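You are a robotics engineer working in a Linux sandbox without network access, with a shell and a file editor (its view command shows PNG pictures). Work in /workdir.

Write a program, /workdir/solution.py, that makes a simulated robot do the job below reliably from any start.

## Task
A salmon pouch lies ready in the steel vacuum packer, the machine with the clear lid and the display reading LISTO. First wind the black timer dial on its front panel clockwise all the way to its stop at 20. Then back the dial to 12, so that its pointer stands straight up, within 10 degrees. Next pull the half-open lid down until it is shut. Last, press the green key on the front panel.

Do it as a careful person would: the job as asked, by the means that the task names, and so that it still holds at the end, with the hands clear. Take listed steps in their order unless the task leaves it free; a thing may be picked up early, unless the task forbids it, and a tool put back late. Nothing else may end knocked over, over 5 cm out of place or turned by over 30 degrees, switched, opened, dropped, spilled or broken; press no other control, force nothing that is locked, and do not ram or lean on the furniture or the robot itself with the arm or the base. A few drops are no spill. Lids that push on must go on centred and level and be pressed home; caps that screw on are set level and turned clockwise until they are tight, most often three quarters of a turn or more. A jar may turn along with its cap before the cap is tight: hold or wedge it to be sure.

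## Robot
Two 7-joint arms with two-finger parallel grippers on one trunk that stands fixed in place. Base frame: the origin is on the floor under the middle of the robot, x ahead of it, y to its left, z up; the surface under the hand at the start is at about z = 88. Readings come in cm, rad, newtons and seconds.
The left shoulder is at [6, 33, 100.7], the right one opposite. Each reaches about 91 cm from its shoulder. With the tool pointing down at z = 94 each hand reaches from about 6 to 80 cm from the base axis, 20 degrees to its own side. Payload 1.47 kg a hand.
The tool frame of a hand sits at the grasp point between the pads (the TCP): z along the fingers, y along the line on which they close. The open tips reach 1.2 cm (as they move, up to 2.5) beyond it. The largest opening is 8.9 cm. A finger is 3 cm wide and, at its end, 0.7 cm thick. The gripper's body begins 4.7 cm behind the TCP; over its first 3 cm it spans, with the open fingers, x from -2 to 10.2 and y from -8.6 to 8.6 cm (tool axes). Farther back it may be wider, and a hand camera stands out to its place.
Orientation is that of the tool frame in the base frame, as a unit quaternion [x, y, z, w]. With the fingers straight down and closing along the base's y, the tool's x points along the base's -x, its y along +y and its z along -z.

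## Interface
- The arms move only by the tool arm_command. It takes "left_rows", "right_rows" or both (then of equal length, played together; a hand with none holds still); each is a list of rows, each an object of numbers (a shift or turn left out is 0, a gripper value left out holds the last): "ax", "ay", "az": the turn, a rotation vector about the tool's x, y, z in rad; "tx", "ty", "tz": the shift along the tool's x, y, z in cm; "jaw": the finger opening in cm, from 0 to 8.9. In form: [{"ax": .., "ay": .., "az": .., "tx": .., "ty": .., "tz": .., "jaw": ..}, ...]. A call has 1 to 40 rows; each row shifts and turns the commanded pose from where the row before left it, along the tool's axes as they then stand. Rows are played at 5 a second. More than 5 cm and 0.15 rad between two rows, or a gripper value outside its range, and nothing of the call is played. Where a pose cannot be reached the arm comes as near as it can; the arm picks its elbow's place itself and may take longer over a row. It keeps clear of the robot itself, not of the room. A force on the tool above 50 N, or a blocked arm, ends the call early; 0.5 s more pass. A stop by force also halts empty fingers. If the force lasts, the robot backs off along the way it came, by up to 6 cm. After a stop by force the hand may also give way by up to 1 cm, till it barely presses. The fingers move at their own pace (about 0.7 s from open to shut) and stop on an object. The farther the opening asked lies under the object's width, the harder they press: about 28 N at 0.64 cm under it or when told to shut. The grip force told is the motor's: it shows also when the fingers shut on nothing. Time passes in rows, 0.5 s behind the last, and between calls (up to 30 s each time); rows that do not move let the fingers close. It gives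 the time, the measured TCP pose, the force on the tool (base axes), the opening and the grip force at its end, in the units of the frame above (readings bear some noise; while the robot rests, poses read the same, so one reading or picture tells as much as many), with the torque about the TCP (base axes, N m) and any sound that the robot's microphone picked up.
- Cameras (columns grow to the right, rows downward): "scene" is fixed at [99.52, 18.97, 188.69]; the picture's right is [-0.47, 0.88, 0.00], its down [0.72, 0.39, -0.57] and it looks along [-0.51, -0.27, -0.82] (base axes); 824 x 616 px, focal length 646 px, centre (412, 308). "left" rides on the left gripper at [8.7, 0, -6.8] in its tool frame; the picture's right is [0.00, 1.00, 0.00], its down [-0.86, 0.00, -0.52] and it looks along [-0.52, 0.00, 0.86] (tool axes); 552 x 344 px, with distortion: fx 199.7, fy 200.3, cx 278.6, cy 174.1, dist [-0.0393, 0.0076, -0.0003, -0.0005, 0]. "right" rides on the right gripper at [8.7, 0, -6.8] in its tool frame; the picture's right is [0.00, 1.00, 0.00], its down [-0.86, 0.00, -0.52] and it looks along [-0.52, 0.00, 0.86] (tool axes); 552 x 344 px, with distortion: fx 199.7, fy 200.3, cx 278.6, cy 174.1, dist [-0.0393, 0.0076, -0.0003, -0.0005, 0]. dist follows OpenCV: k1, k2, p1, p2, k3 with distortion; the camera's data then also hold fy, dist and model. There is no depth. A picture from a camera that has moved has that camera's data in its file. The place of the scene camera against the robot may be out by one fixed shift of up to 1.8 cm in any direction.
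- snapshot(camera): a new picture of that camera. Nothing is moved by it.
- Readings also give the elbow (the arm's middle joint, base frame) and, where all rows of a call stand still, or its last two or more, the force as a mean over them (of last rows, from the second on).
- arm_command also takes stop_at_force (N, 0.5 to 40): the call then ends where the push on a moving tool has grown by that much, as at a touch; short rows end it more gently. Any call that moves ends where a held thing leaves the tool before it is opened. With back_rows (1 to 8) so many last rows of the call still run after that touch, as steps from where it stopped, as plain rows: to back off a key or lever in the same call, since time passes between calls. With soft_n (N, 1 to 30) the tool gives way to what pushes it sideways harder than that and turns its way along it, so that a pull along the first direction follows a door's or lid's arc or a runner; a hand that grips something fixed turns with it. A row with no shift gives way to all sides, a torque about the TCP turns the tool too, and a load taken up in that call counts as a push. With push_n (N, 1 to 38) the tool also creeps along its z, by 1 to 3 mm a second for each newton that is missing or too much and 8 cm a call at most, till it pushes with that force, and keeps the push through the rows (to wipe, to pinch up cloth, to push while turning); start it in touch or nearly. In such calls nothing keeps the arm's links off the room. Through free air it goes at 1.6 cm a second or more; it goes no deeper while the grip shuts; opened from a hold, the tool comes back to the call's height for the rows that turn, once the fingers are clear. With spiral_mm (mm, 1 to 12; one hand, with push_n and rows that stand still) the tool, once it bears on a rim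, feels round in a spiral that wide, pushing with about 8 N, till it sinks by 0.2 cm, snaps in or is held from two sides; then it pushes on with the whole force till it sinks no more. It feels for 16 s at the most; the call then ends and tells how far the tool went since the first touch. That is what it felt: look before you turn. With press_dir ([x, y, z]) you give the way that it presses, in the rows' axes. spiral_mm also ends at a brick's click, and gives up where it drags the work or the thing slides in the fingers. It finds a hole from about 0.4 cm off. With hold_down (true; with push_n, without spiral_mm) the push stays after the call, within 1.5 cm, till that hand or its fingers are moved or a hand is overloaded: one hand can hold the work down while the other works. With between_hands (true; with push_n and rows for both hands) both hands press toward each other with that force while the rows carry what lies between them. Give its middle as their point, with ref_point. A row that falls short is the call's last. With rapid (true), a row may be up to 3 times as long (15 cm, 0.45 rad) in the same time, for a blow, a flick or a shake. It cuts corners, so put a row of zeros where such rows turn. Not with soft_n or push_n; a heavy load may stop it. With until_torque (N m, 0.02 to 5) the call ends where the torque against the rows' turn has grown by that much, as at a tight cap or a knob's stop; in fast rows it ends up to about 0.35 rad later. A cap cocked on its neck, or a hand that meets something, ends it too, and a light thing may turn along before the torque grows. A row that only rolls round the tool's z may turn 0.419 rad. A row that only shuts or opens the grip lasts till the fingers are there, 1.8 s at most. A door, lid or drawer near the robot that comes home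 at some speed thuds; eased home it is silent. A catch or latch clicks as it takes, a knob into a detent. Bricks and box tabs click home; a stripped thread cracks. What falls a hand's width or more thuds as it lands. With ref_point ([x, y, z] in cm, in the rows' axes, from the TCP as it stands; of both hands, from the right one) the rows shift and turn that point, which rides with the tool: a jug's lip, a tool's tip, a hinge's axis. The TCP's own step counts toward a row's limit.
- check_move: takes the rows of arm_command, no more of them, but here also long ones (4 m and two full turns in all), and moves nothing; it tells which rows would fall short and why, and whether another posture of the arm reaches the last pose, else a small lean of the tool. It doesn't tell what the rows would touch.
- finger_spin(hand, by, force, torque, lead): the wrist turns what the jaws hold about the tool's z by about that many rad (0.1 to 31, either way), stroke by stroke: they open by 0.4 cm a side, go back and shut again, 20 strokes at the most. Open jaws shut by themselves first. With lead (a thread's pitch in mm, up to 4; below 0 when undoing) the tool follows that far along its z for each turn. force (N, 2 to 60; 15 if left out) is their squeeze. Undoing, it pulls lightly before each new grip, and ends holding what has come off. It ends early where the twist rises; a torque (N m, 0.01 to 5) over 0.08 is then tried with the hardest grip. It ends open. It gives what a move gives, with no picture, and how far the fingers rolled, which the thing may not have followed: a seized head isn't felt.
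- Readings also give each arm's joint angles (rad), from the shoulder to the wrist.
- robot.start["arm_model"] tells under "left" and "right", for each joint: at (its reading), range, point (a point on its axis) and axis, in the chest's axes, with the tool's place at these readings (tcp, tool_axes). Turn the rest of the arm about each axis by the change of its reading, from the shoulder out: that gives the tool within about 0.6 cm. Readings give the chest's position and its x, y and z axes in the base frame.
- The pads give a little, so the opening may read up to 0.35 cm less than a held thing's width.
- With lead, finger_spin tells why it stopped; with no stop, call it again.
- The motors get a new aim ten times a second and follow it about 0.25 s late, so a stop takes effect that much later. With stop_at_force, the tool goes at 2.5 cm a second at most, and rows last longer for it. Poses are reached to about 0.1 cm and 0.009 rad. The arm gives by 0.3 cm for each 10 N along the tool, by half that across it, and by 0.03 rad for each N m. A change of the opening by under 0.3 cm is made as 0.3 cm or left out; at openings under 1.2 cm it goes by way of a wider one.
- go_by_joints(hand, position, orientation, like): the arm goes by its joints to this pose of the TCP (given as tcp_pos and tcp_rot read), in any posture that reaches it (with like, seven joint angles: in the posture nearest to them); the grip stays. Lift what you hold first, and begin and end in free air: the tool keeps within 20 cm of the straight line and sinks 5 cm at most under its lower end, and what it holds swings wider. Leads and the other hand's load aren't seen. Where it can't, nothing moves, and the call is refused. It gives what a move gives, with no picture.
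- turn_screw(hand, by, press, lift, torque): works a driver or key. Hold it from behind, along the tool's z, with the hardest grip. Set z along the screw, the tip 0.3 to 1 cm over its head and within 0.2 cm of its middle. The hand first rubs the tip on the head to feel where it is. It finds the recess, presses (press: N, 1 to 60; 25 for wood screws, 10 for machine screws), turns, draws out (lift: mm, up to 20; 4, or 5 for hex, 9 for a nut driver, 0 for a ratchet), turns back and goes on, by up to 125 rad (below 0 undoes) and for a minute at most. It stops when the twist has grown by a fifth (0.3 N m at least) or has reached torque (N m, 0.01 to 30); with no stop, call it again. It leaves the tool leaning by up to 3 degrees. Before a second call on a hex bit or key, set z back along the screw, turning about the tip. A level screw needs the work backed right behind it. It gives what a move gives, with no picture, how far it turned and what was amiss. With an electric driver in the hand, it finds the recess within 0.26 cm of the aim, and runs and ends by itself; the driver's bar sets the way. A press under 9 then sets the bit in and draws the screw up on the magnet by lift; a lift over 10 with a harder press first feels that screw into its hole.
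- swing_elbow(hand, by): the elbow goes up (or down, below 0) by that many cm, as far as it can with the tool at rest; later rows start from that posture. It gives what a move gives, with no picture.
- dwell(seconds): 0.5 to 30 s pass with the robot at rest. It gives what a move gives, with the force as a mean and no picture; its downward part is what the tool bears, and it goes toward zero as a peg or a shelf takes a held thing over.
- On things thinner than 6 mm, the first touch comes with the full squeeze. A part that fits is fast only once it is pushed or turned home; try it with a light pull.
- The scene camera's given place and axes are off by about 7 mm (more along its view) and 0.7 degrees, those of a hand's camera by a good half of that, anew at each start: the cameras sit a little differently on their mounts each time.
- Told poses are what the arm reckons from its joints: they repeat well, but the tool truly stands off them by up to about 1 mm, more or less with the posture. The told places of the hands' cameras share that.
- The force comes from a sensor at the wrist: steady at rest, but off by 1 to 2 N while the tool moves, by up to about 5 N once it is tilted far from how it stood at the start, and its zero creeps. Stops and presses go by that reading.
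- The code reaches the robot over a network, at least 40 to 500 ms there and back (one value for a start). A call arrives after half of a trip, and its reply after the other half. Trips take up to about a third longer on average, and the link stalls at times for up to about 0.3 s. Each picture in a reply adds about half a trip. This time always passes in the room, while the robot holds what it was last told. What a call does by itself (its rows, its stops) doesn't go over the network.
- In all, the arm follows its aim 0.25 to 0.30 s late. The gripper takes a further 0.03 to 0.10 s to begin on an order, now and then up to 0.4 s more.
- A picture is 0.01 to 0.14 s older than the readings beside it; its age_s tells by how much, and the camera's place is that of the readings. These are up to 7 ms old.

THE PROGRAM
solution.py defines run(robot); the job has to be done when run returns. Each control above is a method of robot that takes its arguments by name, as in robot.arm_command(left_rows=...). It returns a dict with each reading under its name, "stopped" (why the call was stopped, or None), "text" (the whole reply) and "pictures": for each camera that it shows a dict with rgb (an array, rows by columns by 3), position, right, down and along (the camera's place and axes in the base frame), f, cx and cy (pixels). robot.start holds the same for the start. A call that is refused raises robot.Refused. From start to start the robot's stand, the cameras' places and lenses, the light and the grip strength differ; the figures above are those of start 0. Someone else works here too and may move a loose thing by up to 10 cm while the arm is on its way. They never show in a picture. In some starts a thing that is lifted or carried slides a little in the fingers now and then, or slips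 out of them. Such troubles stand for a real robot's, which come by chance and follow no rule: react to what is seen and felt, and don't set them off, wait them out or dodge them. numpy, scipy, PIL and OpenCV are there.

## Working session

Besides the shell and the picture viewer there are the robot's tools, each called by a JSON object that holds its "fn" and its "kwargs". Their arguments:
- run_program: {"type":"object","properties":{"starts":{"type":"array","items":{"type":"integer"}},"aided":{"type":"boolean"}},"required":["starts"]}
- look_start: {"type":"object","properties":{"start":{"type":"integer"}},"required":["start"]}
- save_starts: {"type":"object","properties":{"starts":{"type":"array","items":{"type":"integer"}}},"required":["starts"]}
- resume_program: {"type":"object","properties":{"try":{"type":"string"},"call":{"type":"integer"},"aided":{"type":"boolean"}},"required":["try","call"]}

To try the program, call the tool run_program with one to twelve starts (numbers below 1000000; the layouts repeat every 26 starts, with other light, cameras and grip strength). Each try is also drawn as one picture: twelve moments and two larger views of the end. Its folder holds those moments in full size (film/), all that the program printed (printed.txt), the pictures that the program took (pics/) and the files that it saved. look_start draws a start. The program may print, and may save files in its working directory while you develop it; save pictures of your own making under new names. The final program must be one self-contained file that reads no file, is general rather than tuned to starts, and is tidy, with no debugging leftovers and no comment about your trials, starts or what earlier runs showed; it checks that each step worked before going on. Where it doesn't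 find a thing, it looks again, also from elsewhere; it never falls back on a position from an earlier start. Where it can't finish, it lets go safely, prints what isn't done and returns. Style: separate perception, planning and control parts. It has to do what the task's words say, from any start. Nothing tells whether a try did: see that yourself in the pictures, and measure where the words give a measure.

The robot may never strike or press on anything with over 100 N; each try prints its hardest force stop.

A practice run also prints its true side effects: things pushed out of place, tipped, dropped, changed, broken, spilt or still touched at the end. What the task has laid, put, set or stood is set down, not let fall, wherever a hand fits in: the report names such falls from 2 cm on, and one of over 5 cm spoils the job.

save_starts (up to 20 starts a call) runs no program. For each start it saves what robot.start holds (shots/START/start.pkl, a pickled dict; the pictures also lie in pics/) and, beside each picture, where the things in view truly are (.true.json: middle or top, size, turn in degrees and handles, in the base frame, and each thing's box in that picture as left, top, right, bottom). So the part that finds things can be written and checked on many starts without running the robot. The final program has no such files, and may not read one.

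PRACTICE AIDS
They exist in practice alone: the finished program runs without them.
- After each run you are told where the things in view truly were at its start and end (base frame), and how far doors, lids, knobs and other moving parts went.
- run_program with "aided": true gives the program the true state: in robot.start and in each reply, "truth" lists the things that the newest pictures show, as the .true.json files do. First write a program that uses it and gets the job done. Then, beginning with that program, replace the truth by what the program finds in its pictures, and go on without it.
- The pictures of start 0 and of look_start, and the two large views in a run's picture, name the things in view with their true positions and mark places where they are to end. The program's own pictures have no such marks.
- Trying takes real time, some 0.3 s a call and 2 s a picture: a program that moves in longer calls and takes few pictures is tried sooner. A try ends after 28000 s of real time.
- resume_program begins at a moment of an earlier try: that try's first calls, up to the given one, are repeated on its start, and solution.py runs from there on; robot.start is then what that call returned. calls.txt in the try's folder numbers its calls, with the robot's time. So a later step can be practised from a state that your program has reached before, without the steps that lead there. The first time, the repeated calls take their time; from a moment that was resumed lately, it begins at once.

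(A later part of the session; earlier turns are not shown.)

{"fn": "run_program", "kwargs": {"starts": [654159,268853,778820,376951,834820,724985,989230,883388,776839,684704,968127,556787]}}

```text
start 654159: the program ran to its end; ended at 106 s after 60 calls; force stops 0; side effects: none; picture: runs/021_start654159/film.png
truly, at the start (base frame, cm): vacuum time dial middle [75.1, 2.6, 96.5], turned to 0.0 degrees (shut 0.0, open 180.0); vacuum packer lid middle [84.2, -27.6, 123.0], turned to 25.0 degrees (shut 0.0, open 60.0); vacuum start key middle [57.4, -16.4, 96.5], slid to -0.0 (shut 0.0, open 0.5); vacuum stop key middle [52.8, -21.0, 96.5], slid to -0.0 (shut 0.0, open 0.5); ice bowl middle [27.3, -48.5, 92.5], turned 45.0 degrees
truly, at the end (base frame, cm): vacuum time dial middle [75.1, 2.6, 96.5], turned to 89.7 degrees (shut 0.0, open 180.0); vacuum packer lid middle [82.1, -25.5, 113.0], turned to -0.0 degrees (shut 0.0, open 60.0); vacuum start key middle [57.4, -16.4, 96.5], slid to -0.0 (shut 0.0, open 0.5); vacuum stop key middle [52.8, -21.0, 96.5], slid to -0.0 (shut 0.0, open 0.5); packing counter first drawer middle [67.0, 3.7, 75.3], slid to 0.0 (shut 0.0, open 34.0); ice bowl middle [27.3, -48.5, 92.5], turned 45.0 degrees
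truly, parts that move: vacuum time dial turns from 0 (shut) to 180 (open) degrees: 0 at the start, 0 to 180 on the way, 89.7 at the end; vacuum packer lid turns from 0 (shut) to 60 (open) degrees: 25 at the start, -0 to 25 on the way, -0 at the end; vacuum start key slides from 0 (shut) to 5 (open) mm: -0 at the start, -0 to 5 on the way, -0 at the end; vacuum stop key slides from 0 (shut) to 5 (open) mm: -0 at the start, -0 to -0 on the way, -0 at the end; packing counter first drawer slides from 0 (shut) to 340 (open) mm: 0 at the start, 0 to 0 on the way, 0 at the end
Done: find the packer (its dial is at [76.2  1.7 96.5])
Done: wind the dial to its stop (the stop was felt at 180 degrees)
Done: back the dial to 12 (the pointer is 0.1 degrees off upright)
Done: shut the lid (it stands at 0.1 degrees)
Done: press the green key (the display has changed)

start 268853: the program ran to its end; ended at 102 s after 60 calls; force stops 0; side effects: none; picture: runs/021_start268853/film.png
truly, at the start (base frame, cm): vacuum time dial middle [78.7, 6.2, 96.5], turned to 0.0 degrees (shut 0.0, open 180.0); vacuum packer lid middle [87.7, -24.1, 123.0], turned to 25.0 degrees (shut 0.0, open 60.0); vacuum start key middle [61.0, -12.9, 96.5], slid to -0.0 (shut 0.0, open 0.5); ice bowl middle [30.8, -45.0, 92.5], turned 45.0 degrees; vacuum stop key middle [56.4, -17.5, 96.5], slid to -0.0 (shut 0.0, open 0.5)
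truly, at the end (base frame, cm): vacuum time dial middle [78.7, 6.2, 96.5], turned to 89.8 degrees (shut 0.0, open 180.0); vacuum packer lid middle [85.6, -22.0, 113.0], turned to -0.0 degrees (shut 0.0, open 60.0); vacuum start key middle [61.0, -12.9, 96.5], slid to -0.0 (shut 0.0, open 0.5); vacuum stop key middle [56.4, -17.5, 96.5], slid to -0.0 (shut 0.0, open 0.5); ice bowl middle [30.8, -45.0, 92.5], turned 45.0 degrees; packing counter first drawer middle [70.5, 7.3, 75.3], slid to 0.0 (shut 0.0, open 34.0)
truly, parts that move: vacuum time dial turns from 0 (shut) to 180 (open) degrees: 0 at the start, 0 to 180 on the way, 89.8 at the end; vacuum packer lid turns from 0 (shut) to 60 (open) degrees: 25 at the start, -0 to 25 on the way, -0 at the end; vacuum start key slides from 0 (shut) to 5 (open) mm: -0 at the start, -0 to 5 on the way, -0 at the end; vacuum stop key slides from 0 (shut) to 5 (open) mm: -0 at the start, -0 to -0 on the way, -0 at the end; packing counter first drawer slides from 0 (shut) to 340 (open) mm: 0 at the start, 0 to 0 on the way, 0 at the end
Done: find the packer (its dial is at [80.   4.9 96.5])
Done: wind the dial to its stop (the stop was felt at 180 degrees)
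Done: back the dial to 12 (the pointer is 0.6 degrees off upright)
Done: shut the lid (it stands at 0.1 degrees)
Done: press the green key (the display has changed)

start 778820: the program ran to its end; ended at 125 s after 60 calls; force stops 0; side effects: none; picture: runs/021_start778820/film.png
truly, at the start (base frame, cm): vacuum time dial middle [75.1, 2.6, 96.5], turned to 0.0 degrees (shut 0.0, open 180.0); vacuum packer lid middle [84.2, -27.6, 123.0], turned to 25.0 degrees (shut 0.0, open 60.0); vacuum start key middle [57.4, -16.4, 96.5], slid to -0.0 (shut 0.0, open 0.5); vacuum stop key middle [52.8, -21.0, 96.5], slid to -0.0 (shut 0.0, open 0.5); ice bowl middle [27.3, -48.5, 92.5], turned 45.0 degrees
truly, at the end (base frame, cm): vacuum time dial middle [75.1, 2.6, 96.5], turned to 90.4 degrees (shut 0.0, open 180.0); vacuum packer lid middle [82.1, -25.5, 113.0], turned to -0.0 degrees (shut 0.0, open 60.0); vacuum start key middle [57.4, -16.4, 96.5], slid to -0.0 (shut 0.0, open 0.5); vacuum stop key middle [52.8, -21.0, 96.5], slid to -0.0 (shut 0.0, open 0.5); packing counter first drawer middle [67.0, 3.7, 75.3], slid to 0.0 (shut 0.0, open 34.0); ice bowl middle [27.3, -48.5, 92.5], turned 45.0 degrees
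truly, parts that move: vacuum time dial turns from 0 (shut) to 180 (open) degrees: 0 at the start, 0 to 180 on the way, 90.4 at the end; vacuum packer lid turns from 0 (shut) to 60 (open) degrees: 25 at the start, -0 to 25 on the way, -0 at the end; vacuum start key slides from 0 (shut) to 5 (open) mm: -0 at the start, -0 to 5 on the way, -0 at the end; vacuum stop key slides from 0 (shut) to 5 (open) mm: -0 at the start, -0 to -0 on the way, -0 at the end; packing counter first drawer slides from 0 (shut) to 340 (open) mm: 0 at the start, 0 to 0 on the way, 0 at the end
Done: find the packer (its dial is at [76.1  1.8 96.5])
Done: wind the dial to its stop (the stop was felt at 180 degrees)
Done: back the dial to 12 (the pointer is 0.4 degrees off upright)
Done: shut the lid (it stands at 0.1 degrees)
Done: press the green key (the display has changed)

start 376951: the program ran to its end; ended at 105 s after 60 calls; force stops 0; side effects: none; picture: runs/021_start376951/film.png
truly, at the start (base frame, cm): vacuum time dial middle [78.7, -0.9, 96.5], turned to 0.0 degrees (shut 0.0, open 180.0); vacuum packer lid middle [87.7, -31.2, 123.0], turned to 25.0 degrees (shut 0.0, open 60.0); vacuum start key middle [61.0, -19.9, 96.5], slid to -0.0 (shut 0.0, open 0.5); vacuum stop key middle [56.4, -24.5, 96.5], slid to -0.0 (shut 0.0, open 0.5); ice bowl middle [30.8, -52.0, 92.5], turned 45.0 degrees
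truly, at the end (base frame, cm): vacuum time dial middle [78.7, -0.9, 96.5], turned to 89.7 degrees (shut 0.0, open 180.0); vacuum packer lid middle [85.6, -29.0, 113.0], turned to -0.0 degrees (shut 0.0, open 60.0); vacuum start key middle [61.0, -19.9, 96.5], slid to -0.0 (shut 0.0, open 0.5); vacuum stop key middle [56.4, -24.5, 96.5], slid to -0.0 (shut 0.0, open 0.5); packing counter first drawer middle [70.5, 0.2, 75.3], slid to 0.0 (shut 0.0, open 34.0); ice bowl middle [30.8, -52.0, 92.5], turned 45.0 degrees
truly, parts that move: vacuum time dial turns from 0 (shut) to 180 (open) degrees: 0 at the start, 0 to 180 on the way, 89.7 at the end; vacuum packer lid turns from 0 (shut) to 60 (open) degrees: 25 at the start, 0 to 25.2 on the way, -0 at the end; vacuum start key slides from 0 (shut) to 5 (open) mm: -0 at the start, -0 to 5 on the way, -0 at the end; vacuum stop key slides from 0 (shut) to 5 (open) mm: -0 at the start, -0 to -0 on the way, -0 at the end; packing counter first drawer slides from 0 (shut) to 340 (open) mm: 0 at the start, 0 to 0 on the way, 0 at the end
Done: find the packer (its dial is at [79.7 -2.  96.6])
Done: wind the dial to its stop (the stop was felt at 180 degrees)
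Done: back the dial to 12 (the pointer is 0.3 degrees off upright)
Done: shut the lid (it stands at 0.0 degrees)
Done: press the green key (the display has changed)

start 834820: the program ran to its end; ended at 113 s after 61 calls; force stops 0; side effects: none; picture: runs/021_start834820/film.png
truly, at the start (base frame, cm): vacuum time dial middle [78.7, -0.9, 96.5], turned to 0.0 degrees (shut 0.0, open 180.0); vacuum packer lid middle [87.7, -31.2, 123.0], turned to 25.0 degrees (shut 0.0, open 60.0); vacuum start key middle [61.0, -19.9, 96.5], slid to -0.0 (shut 0.0, open 0.5); vacuum stop key middle [56.4, -24.5, 96.5], slid to -0.0 (shut 0.0, open 0.5); ice bowl middle [30.8, -52.0, 92.5], turned 45.0 degrees
truly, at the end (base frame, cm): vacuum time dial middle [78.7, -0.9, 96.5], turned to 89.7 degrees (shut 0.0, open 180.0); vacuum packer lid middle [85.6, -29.0, 113.0], turned to -0.0 degrees (shut 0.0, open 60.0); vacuum start key middle [61.0, -19.9, 96.5], slid to -0.0 (shut 0.0, open 0.5); vacuum stop key middle [56.4, -24.5, 96.5], slid to -0.0 (shut 0.0, open 0.5); packing counter first drawer middle [70.5, 0.2, 75.3], slid to 0.0 (shut 0.0, open 34.0); ice bowl middle [30.8, -52.0, 92.5], turned 45.0 degrees
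truly, parts that move: vacuum time dial turns from 0 (shut) to 180 (open) degrees: 0 at the start, 0 to 180 on the way, 89.7 at the end; vacuum packer lid turns from 0 (shut) to 60 (open) degrees: 25 at the start, -0 to 25 on the way, -0 at the end; vacuum start key slides from 0 (shut) to 5 (open) mm: -0 at the start, -0 to 5 on the way, -0 at the end; vacuum stop key slides from 0 (shut) to 5 (open) mm: -0 at the start, -0 to -0 on the way, -0 at the end; packing counter first drawer slides from 0 (shut) to 340 (open) mm: 0 at the start, 0 to 0 on the way, 0 at the end
Done: find the packer (its dial is at [79.7 -1.8 96.4])
Done: wind the dial to its stop (the stop was felt at 180 degrees)
Done: back the dial to 12 (the pointer is 0.3 degrees off upright)
Done: shut the lid (it stands at 0.1 degrees)
Done: press the green key (the display has changed)

start 724985: the program ran to its end; ended at 104 s after 64 calls; force stops 0; side effects: none; picture: runs/021_start724985/film.png
truly, at the start (base frame, cm): vacuum time dial middle [78.7, 6.2, 96.5], turned to 0.0 degrees (shut 0.0, open 180.0); vacuum packer lid middle [87.7, -24.1, 123.0], turned to 25.0 degrees (shut 0.0, open 60.0); vacuum start key middle [61.0, -12.9, 96.5], slid to -0.0 (shut 0.0, open 0.5); ice bowl middle [30.8, -45.0, 92.5], turned 45.0 degrees; vacuum stop key middle [56.4, -17.5, 96.5], slid to -0.0 (shut 0.0, open 0.5)
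truly, at the end (base frame, cm): vacuum time dial middle [78.7, 6.2, 96.5], turned to 90.4 degrees (shut 0.0, open 180.0); vacuum packer lid middle [85.6, -22.0, 113.0], turned to -0.0 degrees (shut 0.0, open 60.0); vacuum start key middle [61.0, -12.9, 96.5], slid to -0.0 (shut 0.0, open 0.5); vacuum stop key middle [56.4, -17.5, 96.5], slid to -0.0 (shut 0.0, open 0.5); ice bowl middle [30.8, -45.0, 92.5], turned 45.0 degrees; packing counter first drawer middle [70.5, 7.3, 75.3], slid to 0.0 (shut 0.0, open 34.0)
truly, parts that move: vacuum time dial turns from 0 (shut) to 180 (open) degrees: 0 at the start, 0 to 180 on the way, 90.4 at the end; vacuum packer lid turns from 0 (shut) to 60 (open) degrees: 25 at the start, 0 to 25.1 on the way, -0 at the end; vacuum start key slides from 0 (shut) to 5 (open) mm: -0 at the start, -0 to 5 on the way, -0 at the end; vacuum stop key slides from 0 (shut) to 5 (open) mm: -0 at the start, -0 to -0 on the way, -0 at the end; packing counter first drawer slides from 0 (shut) to 340 (open) mm: 0 at the start, 0 to 0 on the way, 0 at the end
Done: find the packer (its dial is at [79.5  5.3 96.4])
Done: wind the dial to its stop (the stop was felt at 180 degrees)
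Done: back the dial to 12 (the pointer is 0.2 degrees off upright)
Done: shut the lid (it stands at 0.1 degrees)
Done: press the green key (the display has changed)

start 989230: the program ran to its end; ended at 104 s after 62 calls; force stops 0; side effects: none; picture: runs/021_start989230/film.png
truly, at the start (base frame, cm): vacuum time dial middle [82.2, 2.6, 96.5], turned to 0.0 degrees (shut 0.0, open 180.0); vacuum packer lid middle [91.3, -27.6, 123.0], turned to 25.0 degrees (shut 0.0, open 60.0); vacuum start key middle [64.5, -16.4, 96.5], slid to -0.0 (shut 0.0, open 0.5); ice bowl middle [34.4, -48.5, 92.5], turned 45.0 degrees; vacuum stop key middle [59.9, -21.0, 96.5], slid to -0.0 (shut 0.0, open 0.5)
truly, at the end (base frame, cm): vacuum time dial middle [82.2, 2.6, 96.5], turned to 89.8 degrees (shut 0.0, open 180.0); vacuum packer lid middle [89.1, -25.5, 113.0], turned to -0.0 degrees (shut 0.0, open 60.0); vacuum start key middle [64.5, -16.4, 96.5], slid to -0.0 (shut 0.0, open 0.5); vacuum stop key middle [59.9, -21.0, 96.5], slid to -0.0 (shut 0.0, open 0.5); packing counter first drawer middle [74.0, 3.7, 75.3], slid to 0.0 (shut 0.0, open 34.0); ice bowl middle [34.4, -48.5, 92.5], turned 45.0 degrees
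truly, parts that move: vacuum time dial turns from 0 (shut) to 180 (open) degrees: 0 at the start, 0 to 180 on the way, 89.8 at the end; vacuum packer lid turns from 0 (shut) to 60 (open) degrees: 25 at the start, 0 to 25 on the way, -0 at the end; vacuum start key slides from 0 (shut) to 5 (open) mm: -0 at the start, -0 to 5 on the way, -0 at the end; vacuum stop key slides from 0 (shut) to 5 (open) mm: -0 at the start, -0 to -0 on the way, -0 at the end; packing counter first drawer slides from 0 (shut) to 340 (open) mm: 0 at the start, 0 to 0 on the way, 0 at the end
Done: find the packer (its dial is at [83.2  1.6 96.6])
Done: wind the dial to its stop (the stop was felt at 180 degrees)
Done: back the dial to 12 (the pointer is 0.1 degrees off upright)
Done: shut the lid (it stands at 0.0 degrees)
Done: press the green key (the display has changed)

start 883388: the program ran to its end; ended at 97 s after 60 calls; force stops 0; side effects: none; picture: runs/021_start883388/film.png
truly, at the start (base frame, cm): vacuum time dial middle [78.7, -0.9, 96.5], turned to 0.0 degrees (shut 0.0, open 180.0); vacuum packer lid middle [87.7, -31.2, 123.0], turned to 25.0 degrees (shut 0.0, open 60.0); vacuum start key middle [61.0, -19.9, 96.5], slid to -0.0 (shut 0.0, open 0.5); vacuum stop key middle [56.4, -24.5, 96.5], slid to -0.0 (shut 0.0, open 0.5); ice bowl middle [30.8, -52.0, 92.5], turned 45.0 degrees
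truly, at the end (base frame, cm): vacuum time dial middle [78.7, -0.9, 96.5], turned to 90.1 degrees (shut 0.0, open 180.0); vacuum packer lid middle [85.6, -29.0, 113.0], turned to -0.0 degrees (shut 0.0, open 60.0); vacuum start key middle [61.0, -19.9, 96.5], slid to -0.0 (shut 0.0, open 0.5); vacuum stop key middle [56.4, -24.5, 96.5], slid to -0.0 (shut 0.0, open 0.5); packing counter first drawer middle [70.5, 0.2, 75.3], slid to 0.0 (shut 0.0, open 34.0); ice bowl middle [30.8, -52.0, 92.5], turned 45.0 degrees
truly, parts that move: vacuum time dial turns from 0 (shut) to 180 (open) degrees: 0 at the start, 0 to 180 on the way, 90.1 at the end; vacuum packer lid turns from 0 (shut) to 60 (open) degrees: 25 at the start, -0 to 25 on the way, -0 at the end; vacuum start key slides from 0 (shut) to 5 (open) mm: -0 at the start, -0 to 5 on the way, -0 at the end; vacuum stop key slides from 0 (shut) to 5 (open) mm: -0 at the start, -0 to -0 on the way, -0 at the end; packing counter first drawer slides from 0 (shut) to 340 (open) mm: 0 at the start, 0 to 0 on the way, 0 at the end
Done: find the packer (its dial is at [79.4 -1.6 96.5])
Done: wind the dial to its stop (the stop was felt at 180 degrees)
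Done: back the dial to 12 (the pointer is 0.4 degrees off upright)
Done: shut the lid (it stands at 0.1 degrees)
Done: press the green key (the display has changed)

start 776839: the program ran to its end; ended at 99 s after 61 calls; force stops 0; side effects: none; picture: runs/021_start776839/film.png
truly, at the start (base frame, cm): vacuum time dial middle [82.2, 2.6, 96.5], turned to 0.0 degrees (shut 0.0, open 180.0); vacuum packer lid middle [91.3, -27.6, 123.0], turned to 25.0 degrees (shut 0.0, open 60.0); vacuum start key middle [64.5, -16.4, 96.5], slid to -0.0 (shut 0.0, open 0.5); ice bowl middle [34.4, -48.5, 92.5], turned 45.0 degrees; vacuum stop key middle [59.9, -21.0, 96.5], slid to -0.0 (shut 0.0, open 0.5)
truly, at the end (base frame, cm): vacuum time dial middle [82.2, 2.6, 96.5], turned to 90.3 degrees (shut 0.0, open 180.0); vacuum packer lid middle [89.1, -25.5, 113.0], turned to -0.0 degrees (shut 0.0, open 60.0); vacuum start key middle [64.5, -16.4, 96.5], slid to -0.0 (shut 0.0, open 0.5); vacuum stop key middle [59.9, -21.0, 96.5], slid to -0.0 (shut 0.0, open 0.5); packing counter first drawer middle [74.0, 3.7, 75.3], slid to 0.0 (shut 0.0, open 34.0); ice bowl middle [34.4, -48.5, 92.5], turned 45.0 degrees
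truly, parts that move: vacuum time dial turns from 0 (shut) to 180 (open) degrees: 0 at the start, 0 to 180 on the way, 90.3 at the end; vacuum packer lid turns from 0 (shut) to 60 (open) degrees: 25 at the start, -0 to 25 on the way, -0 at the end; vacuum start key slides from 0 (shut) to 5 (open) mm: -0 at the start, -0 to 5 on the way, -0 at the end; vacuum stop key slides from 0 (shut) to 5 (open) mm: -0 at the start, -0 to -0 on the way, -0 at the end; packing counter first drawer slides from 0 (shut) to 340 (open) mm: 0 at the start, 0 to 0 on the way, 0 at the end
Done: find the packer (its dial is at [83.   1.7 96.6])
Done: wind the dial to its stop (the stop was felt at 180 degrees)
Done: back the dial to 12 (the pointer is 0.6 degrees off upright)
Done: shut the lid (it stands at 0.0 degrees)
Done: press the green key (the display has changed)

start 684704: the program ran to its end; ended at 96 s after 60 calls; force stops 0; side effects: none; picture: runs/021_start684704/film.png
truly, at the start (base frame, cm): vacuum time dial middle [75.1, 2.6, 96.5], turned to 0.0 degrees (shut 0.0, open 180.0); vacuum packer lid middle [84.2, -27.6, 123.0], turned to 25.0 degrees (shut 0.0, open 60.0); vacuum start key middle [57.4, -16.4, 96.5], slid to -0.0 (shut 0.0, open 0.5); vacuum stop key middle [52.8, -21.0, 96.5], slid to -0.0 (shut 0.0, open 0.5); ice bowl middle [27.3, -48.5, 92.5], turned 45.0 degrees
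truly, at the end (base frame, cm): vacuum time dial middle [75.1, 2.6, 96.5], turned to 90.1 degrees (shut 0.0, open 180.0); vacuum packer lid middle [82.1, -25.5, 113.0], turned to -0.0 degrees (shut 0.0, open 60.0); vacuum start key middle [57.4, -16.4, 96.5], slid to -0.0 (shut 0.0, open 0.5); vacuum stop key middle [52.8, -21.0, 96.5], slid to -0.0 (shut 0.0, open 0.5); packing counter first drawer middle [67.0, 3.7, 75.3], slid to 0.0 (shut 0.0, open 34.0); ice bowl middle [27.3, -48.5, 92.5], turned 45.0 degrees
truly, parts that move: vacuum time dial turns from 0 (shut) to 180 (open) degrees: 0 at the start, 0 to 180 on the way, 90.1 at the end; vacuum packer lid turns from 0 (shut) to 60 (open) degrees: 25 at the start, -0 to 25 on the way, -0 at the end; vacuum start key slides from 0 (shut) to 5 (open) mm: -0 at the start, -0 to 5 on the way, -0 at the end; vacuum stop key slides from 0 (shut) to 5 (open) mm: -0 at the start, -0 to -0 on the way, -0 at the end; packing counter first drawer slides from 0 (shut) to 340 (open) mm: 0 at the start, 0 to 0 on the way, 0 at the end
Done: find the packer (its dial is at [76.   2.  96.5])
Done: wind the dial to its stop (the stop was felt at 180 degrees)
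Done: back the dial to 12 (the pointer is 0.1 degrees off upright)
Done: shut the lid (it stands at 0.1 degrees)
Done: press the green key (the display has changed)

start 968127: the program ran to its end; ended at 96 s after 61 calls; force stops 0; side effects: none; picture: runs/021_start968127/film.png
truly, at the start (base frame, cm): vacuum time dial middle [78.7, 6.2, 96.5], turned to 0.0 degrees (shut 0.0, open 180.0); vacuum packer lid middle [87.7, -24.1, 123.0], turned to 25.0 degrees (shut 0.0, open 60.0); vacuum start key middle [61.0, -12.9, 96.5], slid to -0.0 (shut 0.0, open 0.5); ice bowl middle [30.8, -45.0, 92.5], turned 45.0 degrees; vacuum stop key middle [56.4, -17.5, 96.5], slid to -0.0 (shut 0.0, open 0.5)
truly, at the end (base frame, cm): vacuum time dial middle [78.7, 6.2, 96.5], turned to 90.2 degrees (shut 0.0, open 180.0); vacuum packer lid middle [85.6, -22.0, 113.0], turned to -0.0 degrees (shut 0.0, open 60.0); vacuum start key middle [61.0, -12.9, 96.5], slid to -0.0 (shut 0.0, open 0.5); vacuum stop key middle [56.4, -17.5, 96.5], slid to -0.0 (shut 0.0, open 0.5); ice bowl middle [30.8, -45.0, 92.5], turned 45.0 degrees; packing counter first drawer middle [70.5, 7.3, 75.3], slid to 0.0 (shut 0.0, open 34.0)
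truly, parts that move: vacuum time dial turns from 0 (shut) to 180 (open) degrees: 0 at the start, 0 to 180 on the way, 90.2 at the end; vacuum packer lid turns from 0 (shut) to 60 (open) degrees: 25 at the start, 0 to 25 on the way, -0 at the end; vacuum start key slides from 0 (shut) to 5 (open) mm: -0 at the start, -0 to 5 on the way, -0 at the end; vacuum stop key slides from 0 (shut) to 5 (open) mm: -0 at the start, -0 to -0 on the way, -0 at the end; packing counter first drawer slides from 0 (shut) to 340 (open) mm: 0 at the start, 0 to 0 on the way, 0 at the end
Done: find the packer (its dial is at [79.7  5.2 96.4])
Done: wind the dial to its stop (the stop was felt at 180 degrees)
Done: back the dial to 12 (the pointer is 0.1 degrees off upright)
Done: shut the lid (it stands at 0.1 degrees)
Done: press the green key (the display has changed)

start 556787: the program ran to its end; ended at 103 s after 63 calls; force stops 0; side effects: none; picture: runs/021_start556787/film.png
truly, at the start (base frame, cm): vacuum time dial middle [82.2, 2.6, 96.5], turned to 0.0 degrees (shut 0.0, open 180.0); vacuum packer lid middle [91.3, -27.6, 123.0], turned to 25.0 degrees (shut 0.0, open 60.0); vacuum start key middle [64.5, -16.4, 96.5], slid to -0.0 (shut 0.0, open 0.5); ice bowl middle [34.4, -48.5, 92.5], turned 45.0 degrees; vacuum stop key middle [59.9, -21.0, 96.5], slid to -0.0 (shut 0.0, open 0.5)
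truly, at the end (base frame, cm): vacuum time dial middle [82.2, 2.6, 96.5], turned to 89.9 degrees (shut 0.0, open 180.0); vacuum packer lid middle [89.1, -25.5, 113.0], turned to -0.0 degrees (shut 0.0, open 60.0); vacuum start key middle [64.5, -16.4, 96.5], slid to -0.0 (shut 0.0, open 0.5); vacuum stop key middle [59.9, -21.0, 96.5], slid to -0.0 (shut 0.0, open 0.5); packing counter first drawer middle [74.0, 3.7, 75.3], slid to 0.0 (shut 0.0, open 34.0); ice bowl middle [34.4, -48.5, 92.5], turned 45.0 degrees
truly, parts that move: vacuum time dial turns from 0 (shut) to 180 (open) degrees: 0 at the start, 0 to 180 on the way, 89.9 at the end; vacuum packer lid turns from 0 (shut) to 60 (open) degrees: 25 at the start, -0 to 25.1 on the way, -0 at the end; vacuum start key slides from 0 (shut) to 5 (open) mm: -0 at the start, -0 to 5 on the way, -0 at the end; vacuum stop key slides from 0 (shut) to 5 (open) mm: -0 at the start, -0 to -0 on the way, -0 at the end; packing counter first drawer slides from 0 (shut) to 340 (open) mm: 0 at the start, 0 to 0 on the way, 0 at the end
Done: find the packer (its dial is at [83.1  1.9 96.6])
Done: wind the dial to its stop (the stop was felt at 180 degrees)
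Done: back the dial to 12 (the pointer is 0.2 degrees off upright)
Done: shut the lid (it stands at 0.1 degrees)
Done: press the green key (the display has changed)
```

View /workdir/runs/020_start13008/film.png

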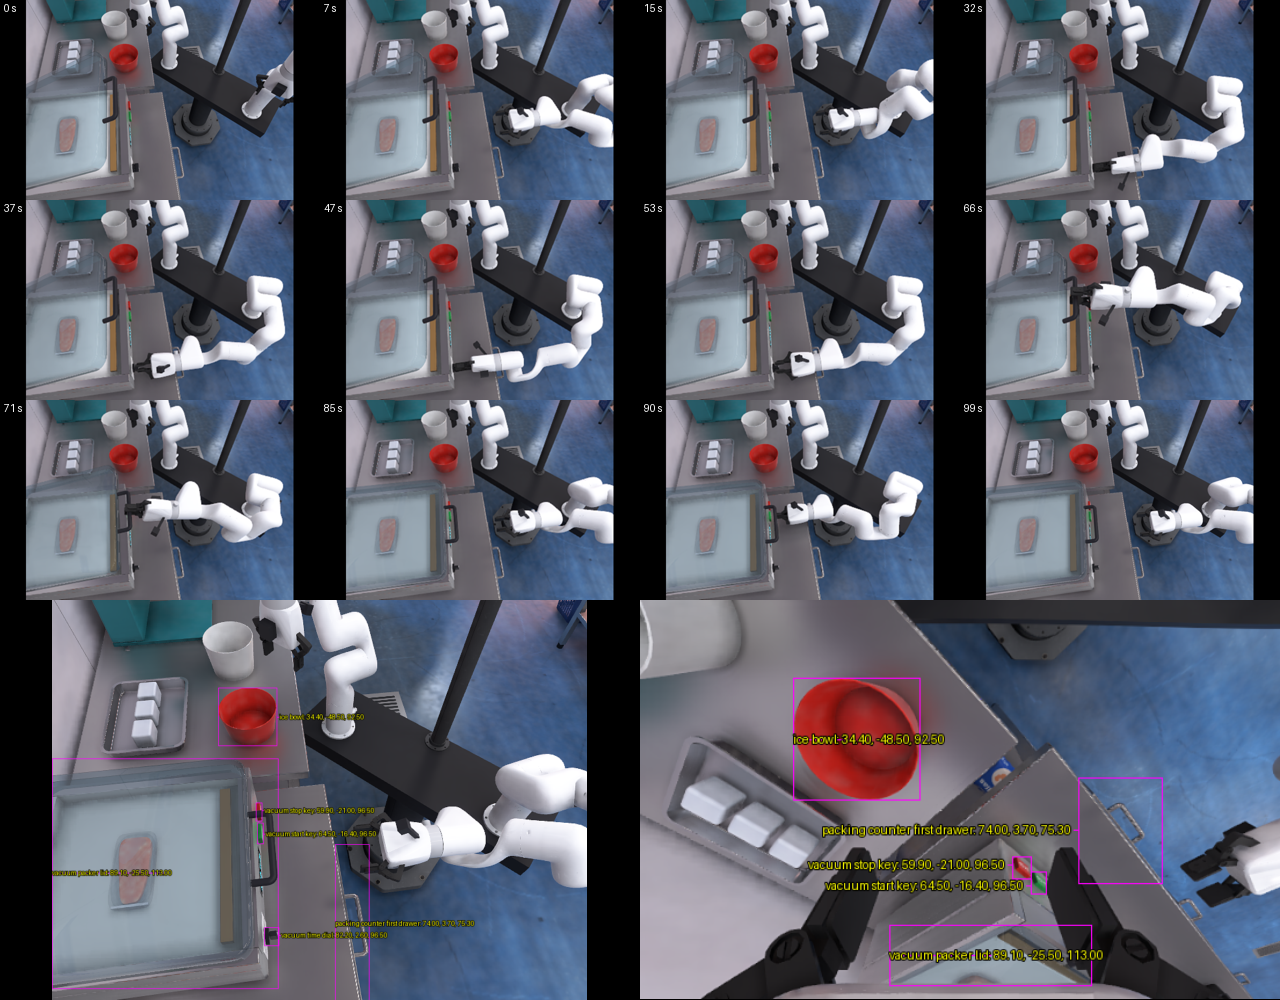

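```bash
cd /workdir && cmp solution.py runs/021_start556787/solution.py && cmp solution.py runs/020_start1040/solution.py && echo same; grep -nE "open\(|truth|pickle|debug|import " solution.py; grep -l "Could not\|Not done" runs/02[01]_*/printed.txt | wc -l
```

```text
same
6:from dataclasses import dataclass
8:import cv2
9:import numpy as np
10:from scipy.ndimage import gaussian_filter, map_coordinates
11:from scipy.optimize import least_squares
12:from scipy.spatial.transform import Rotation
0
```

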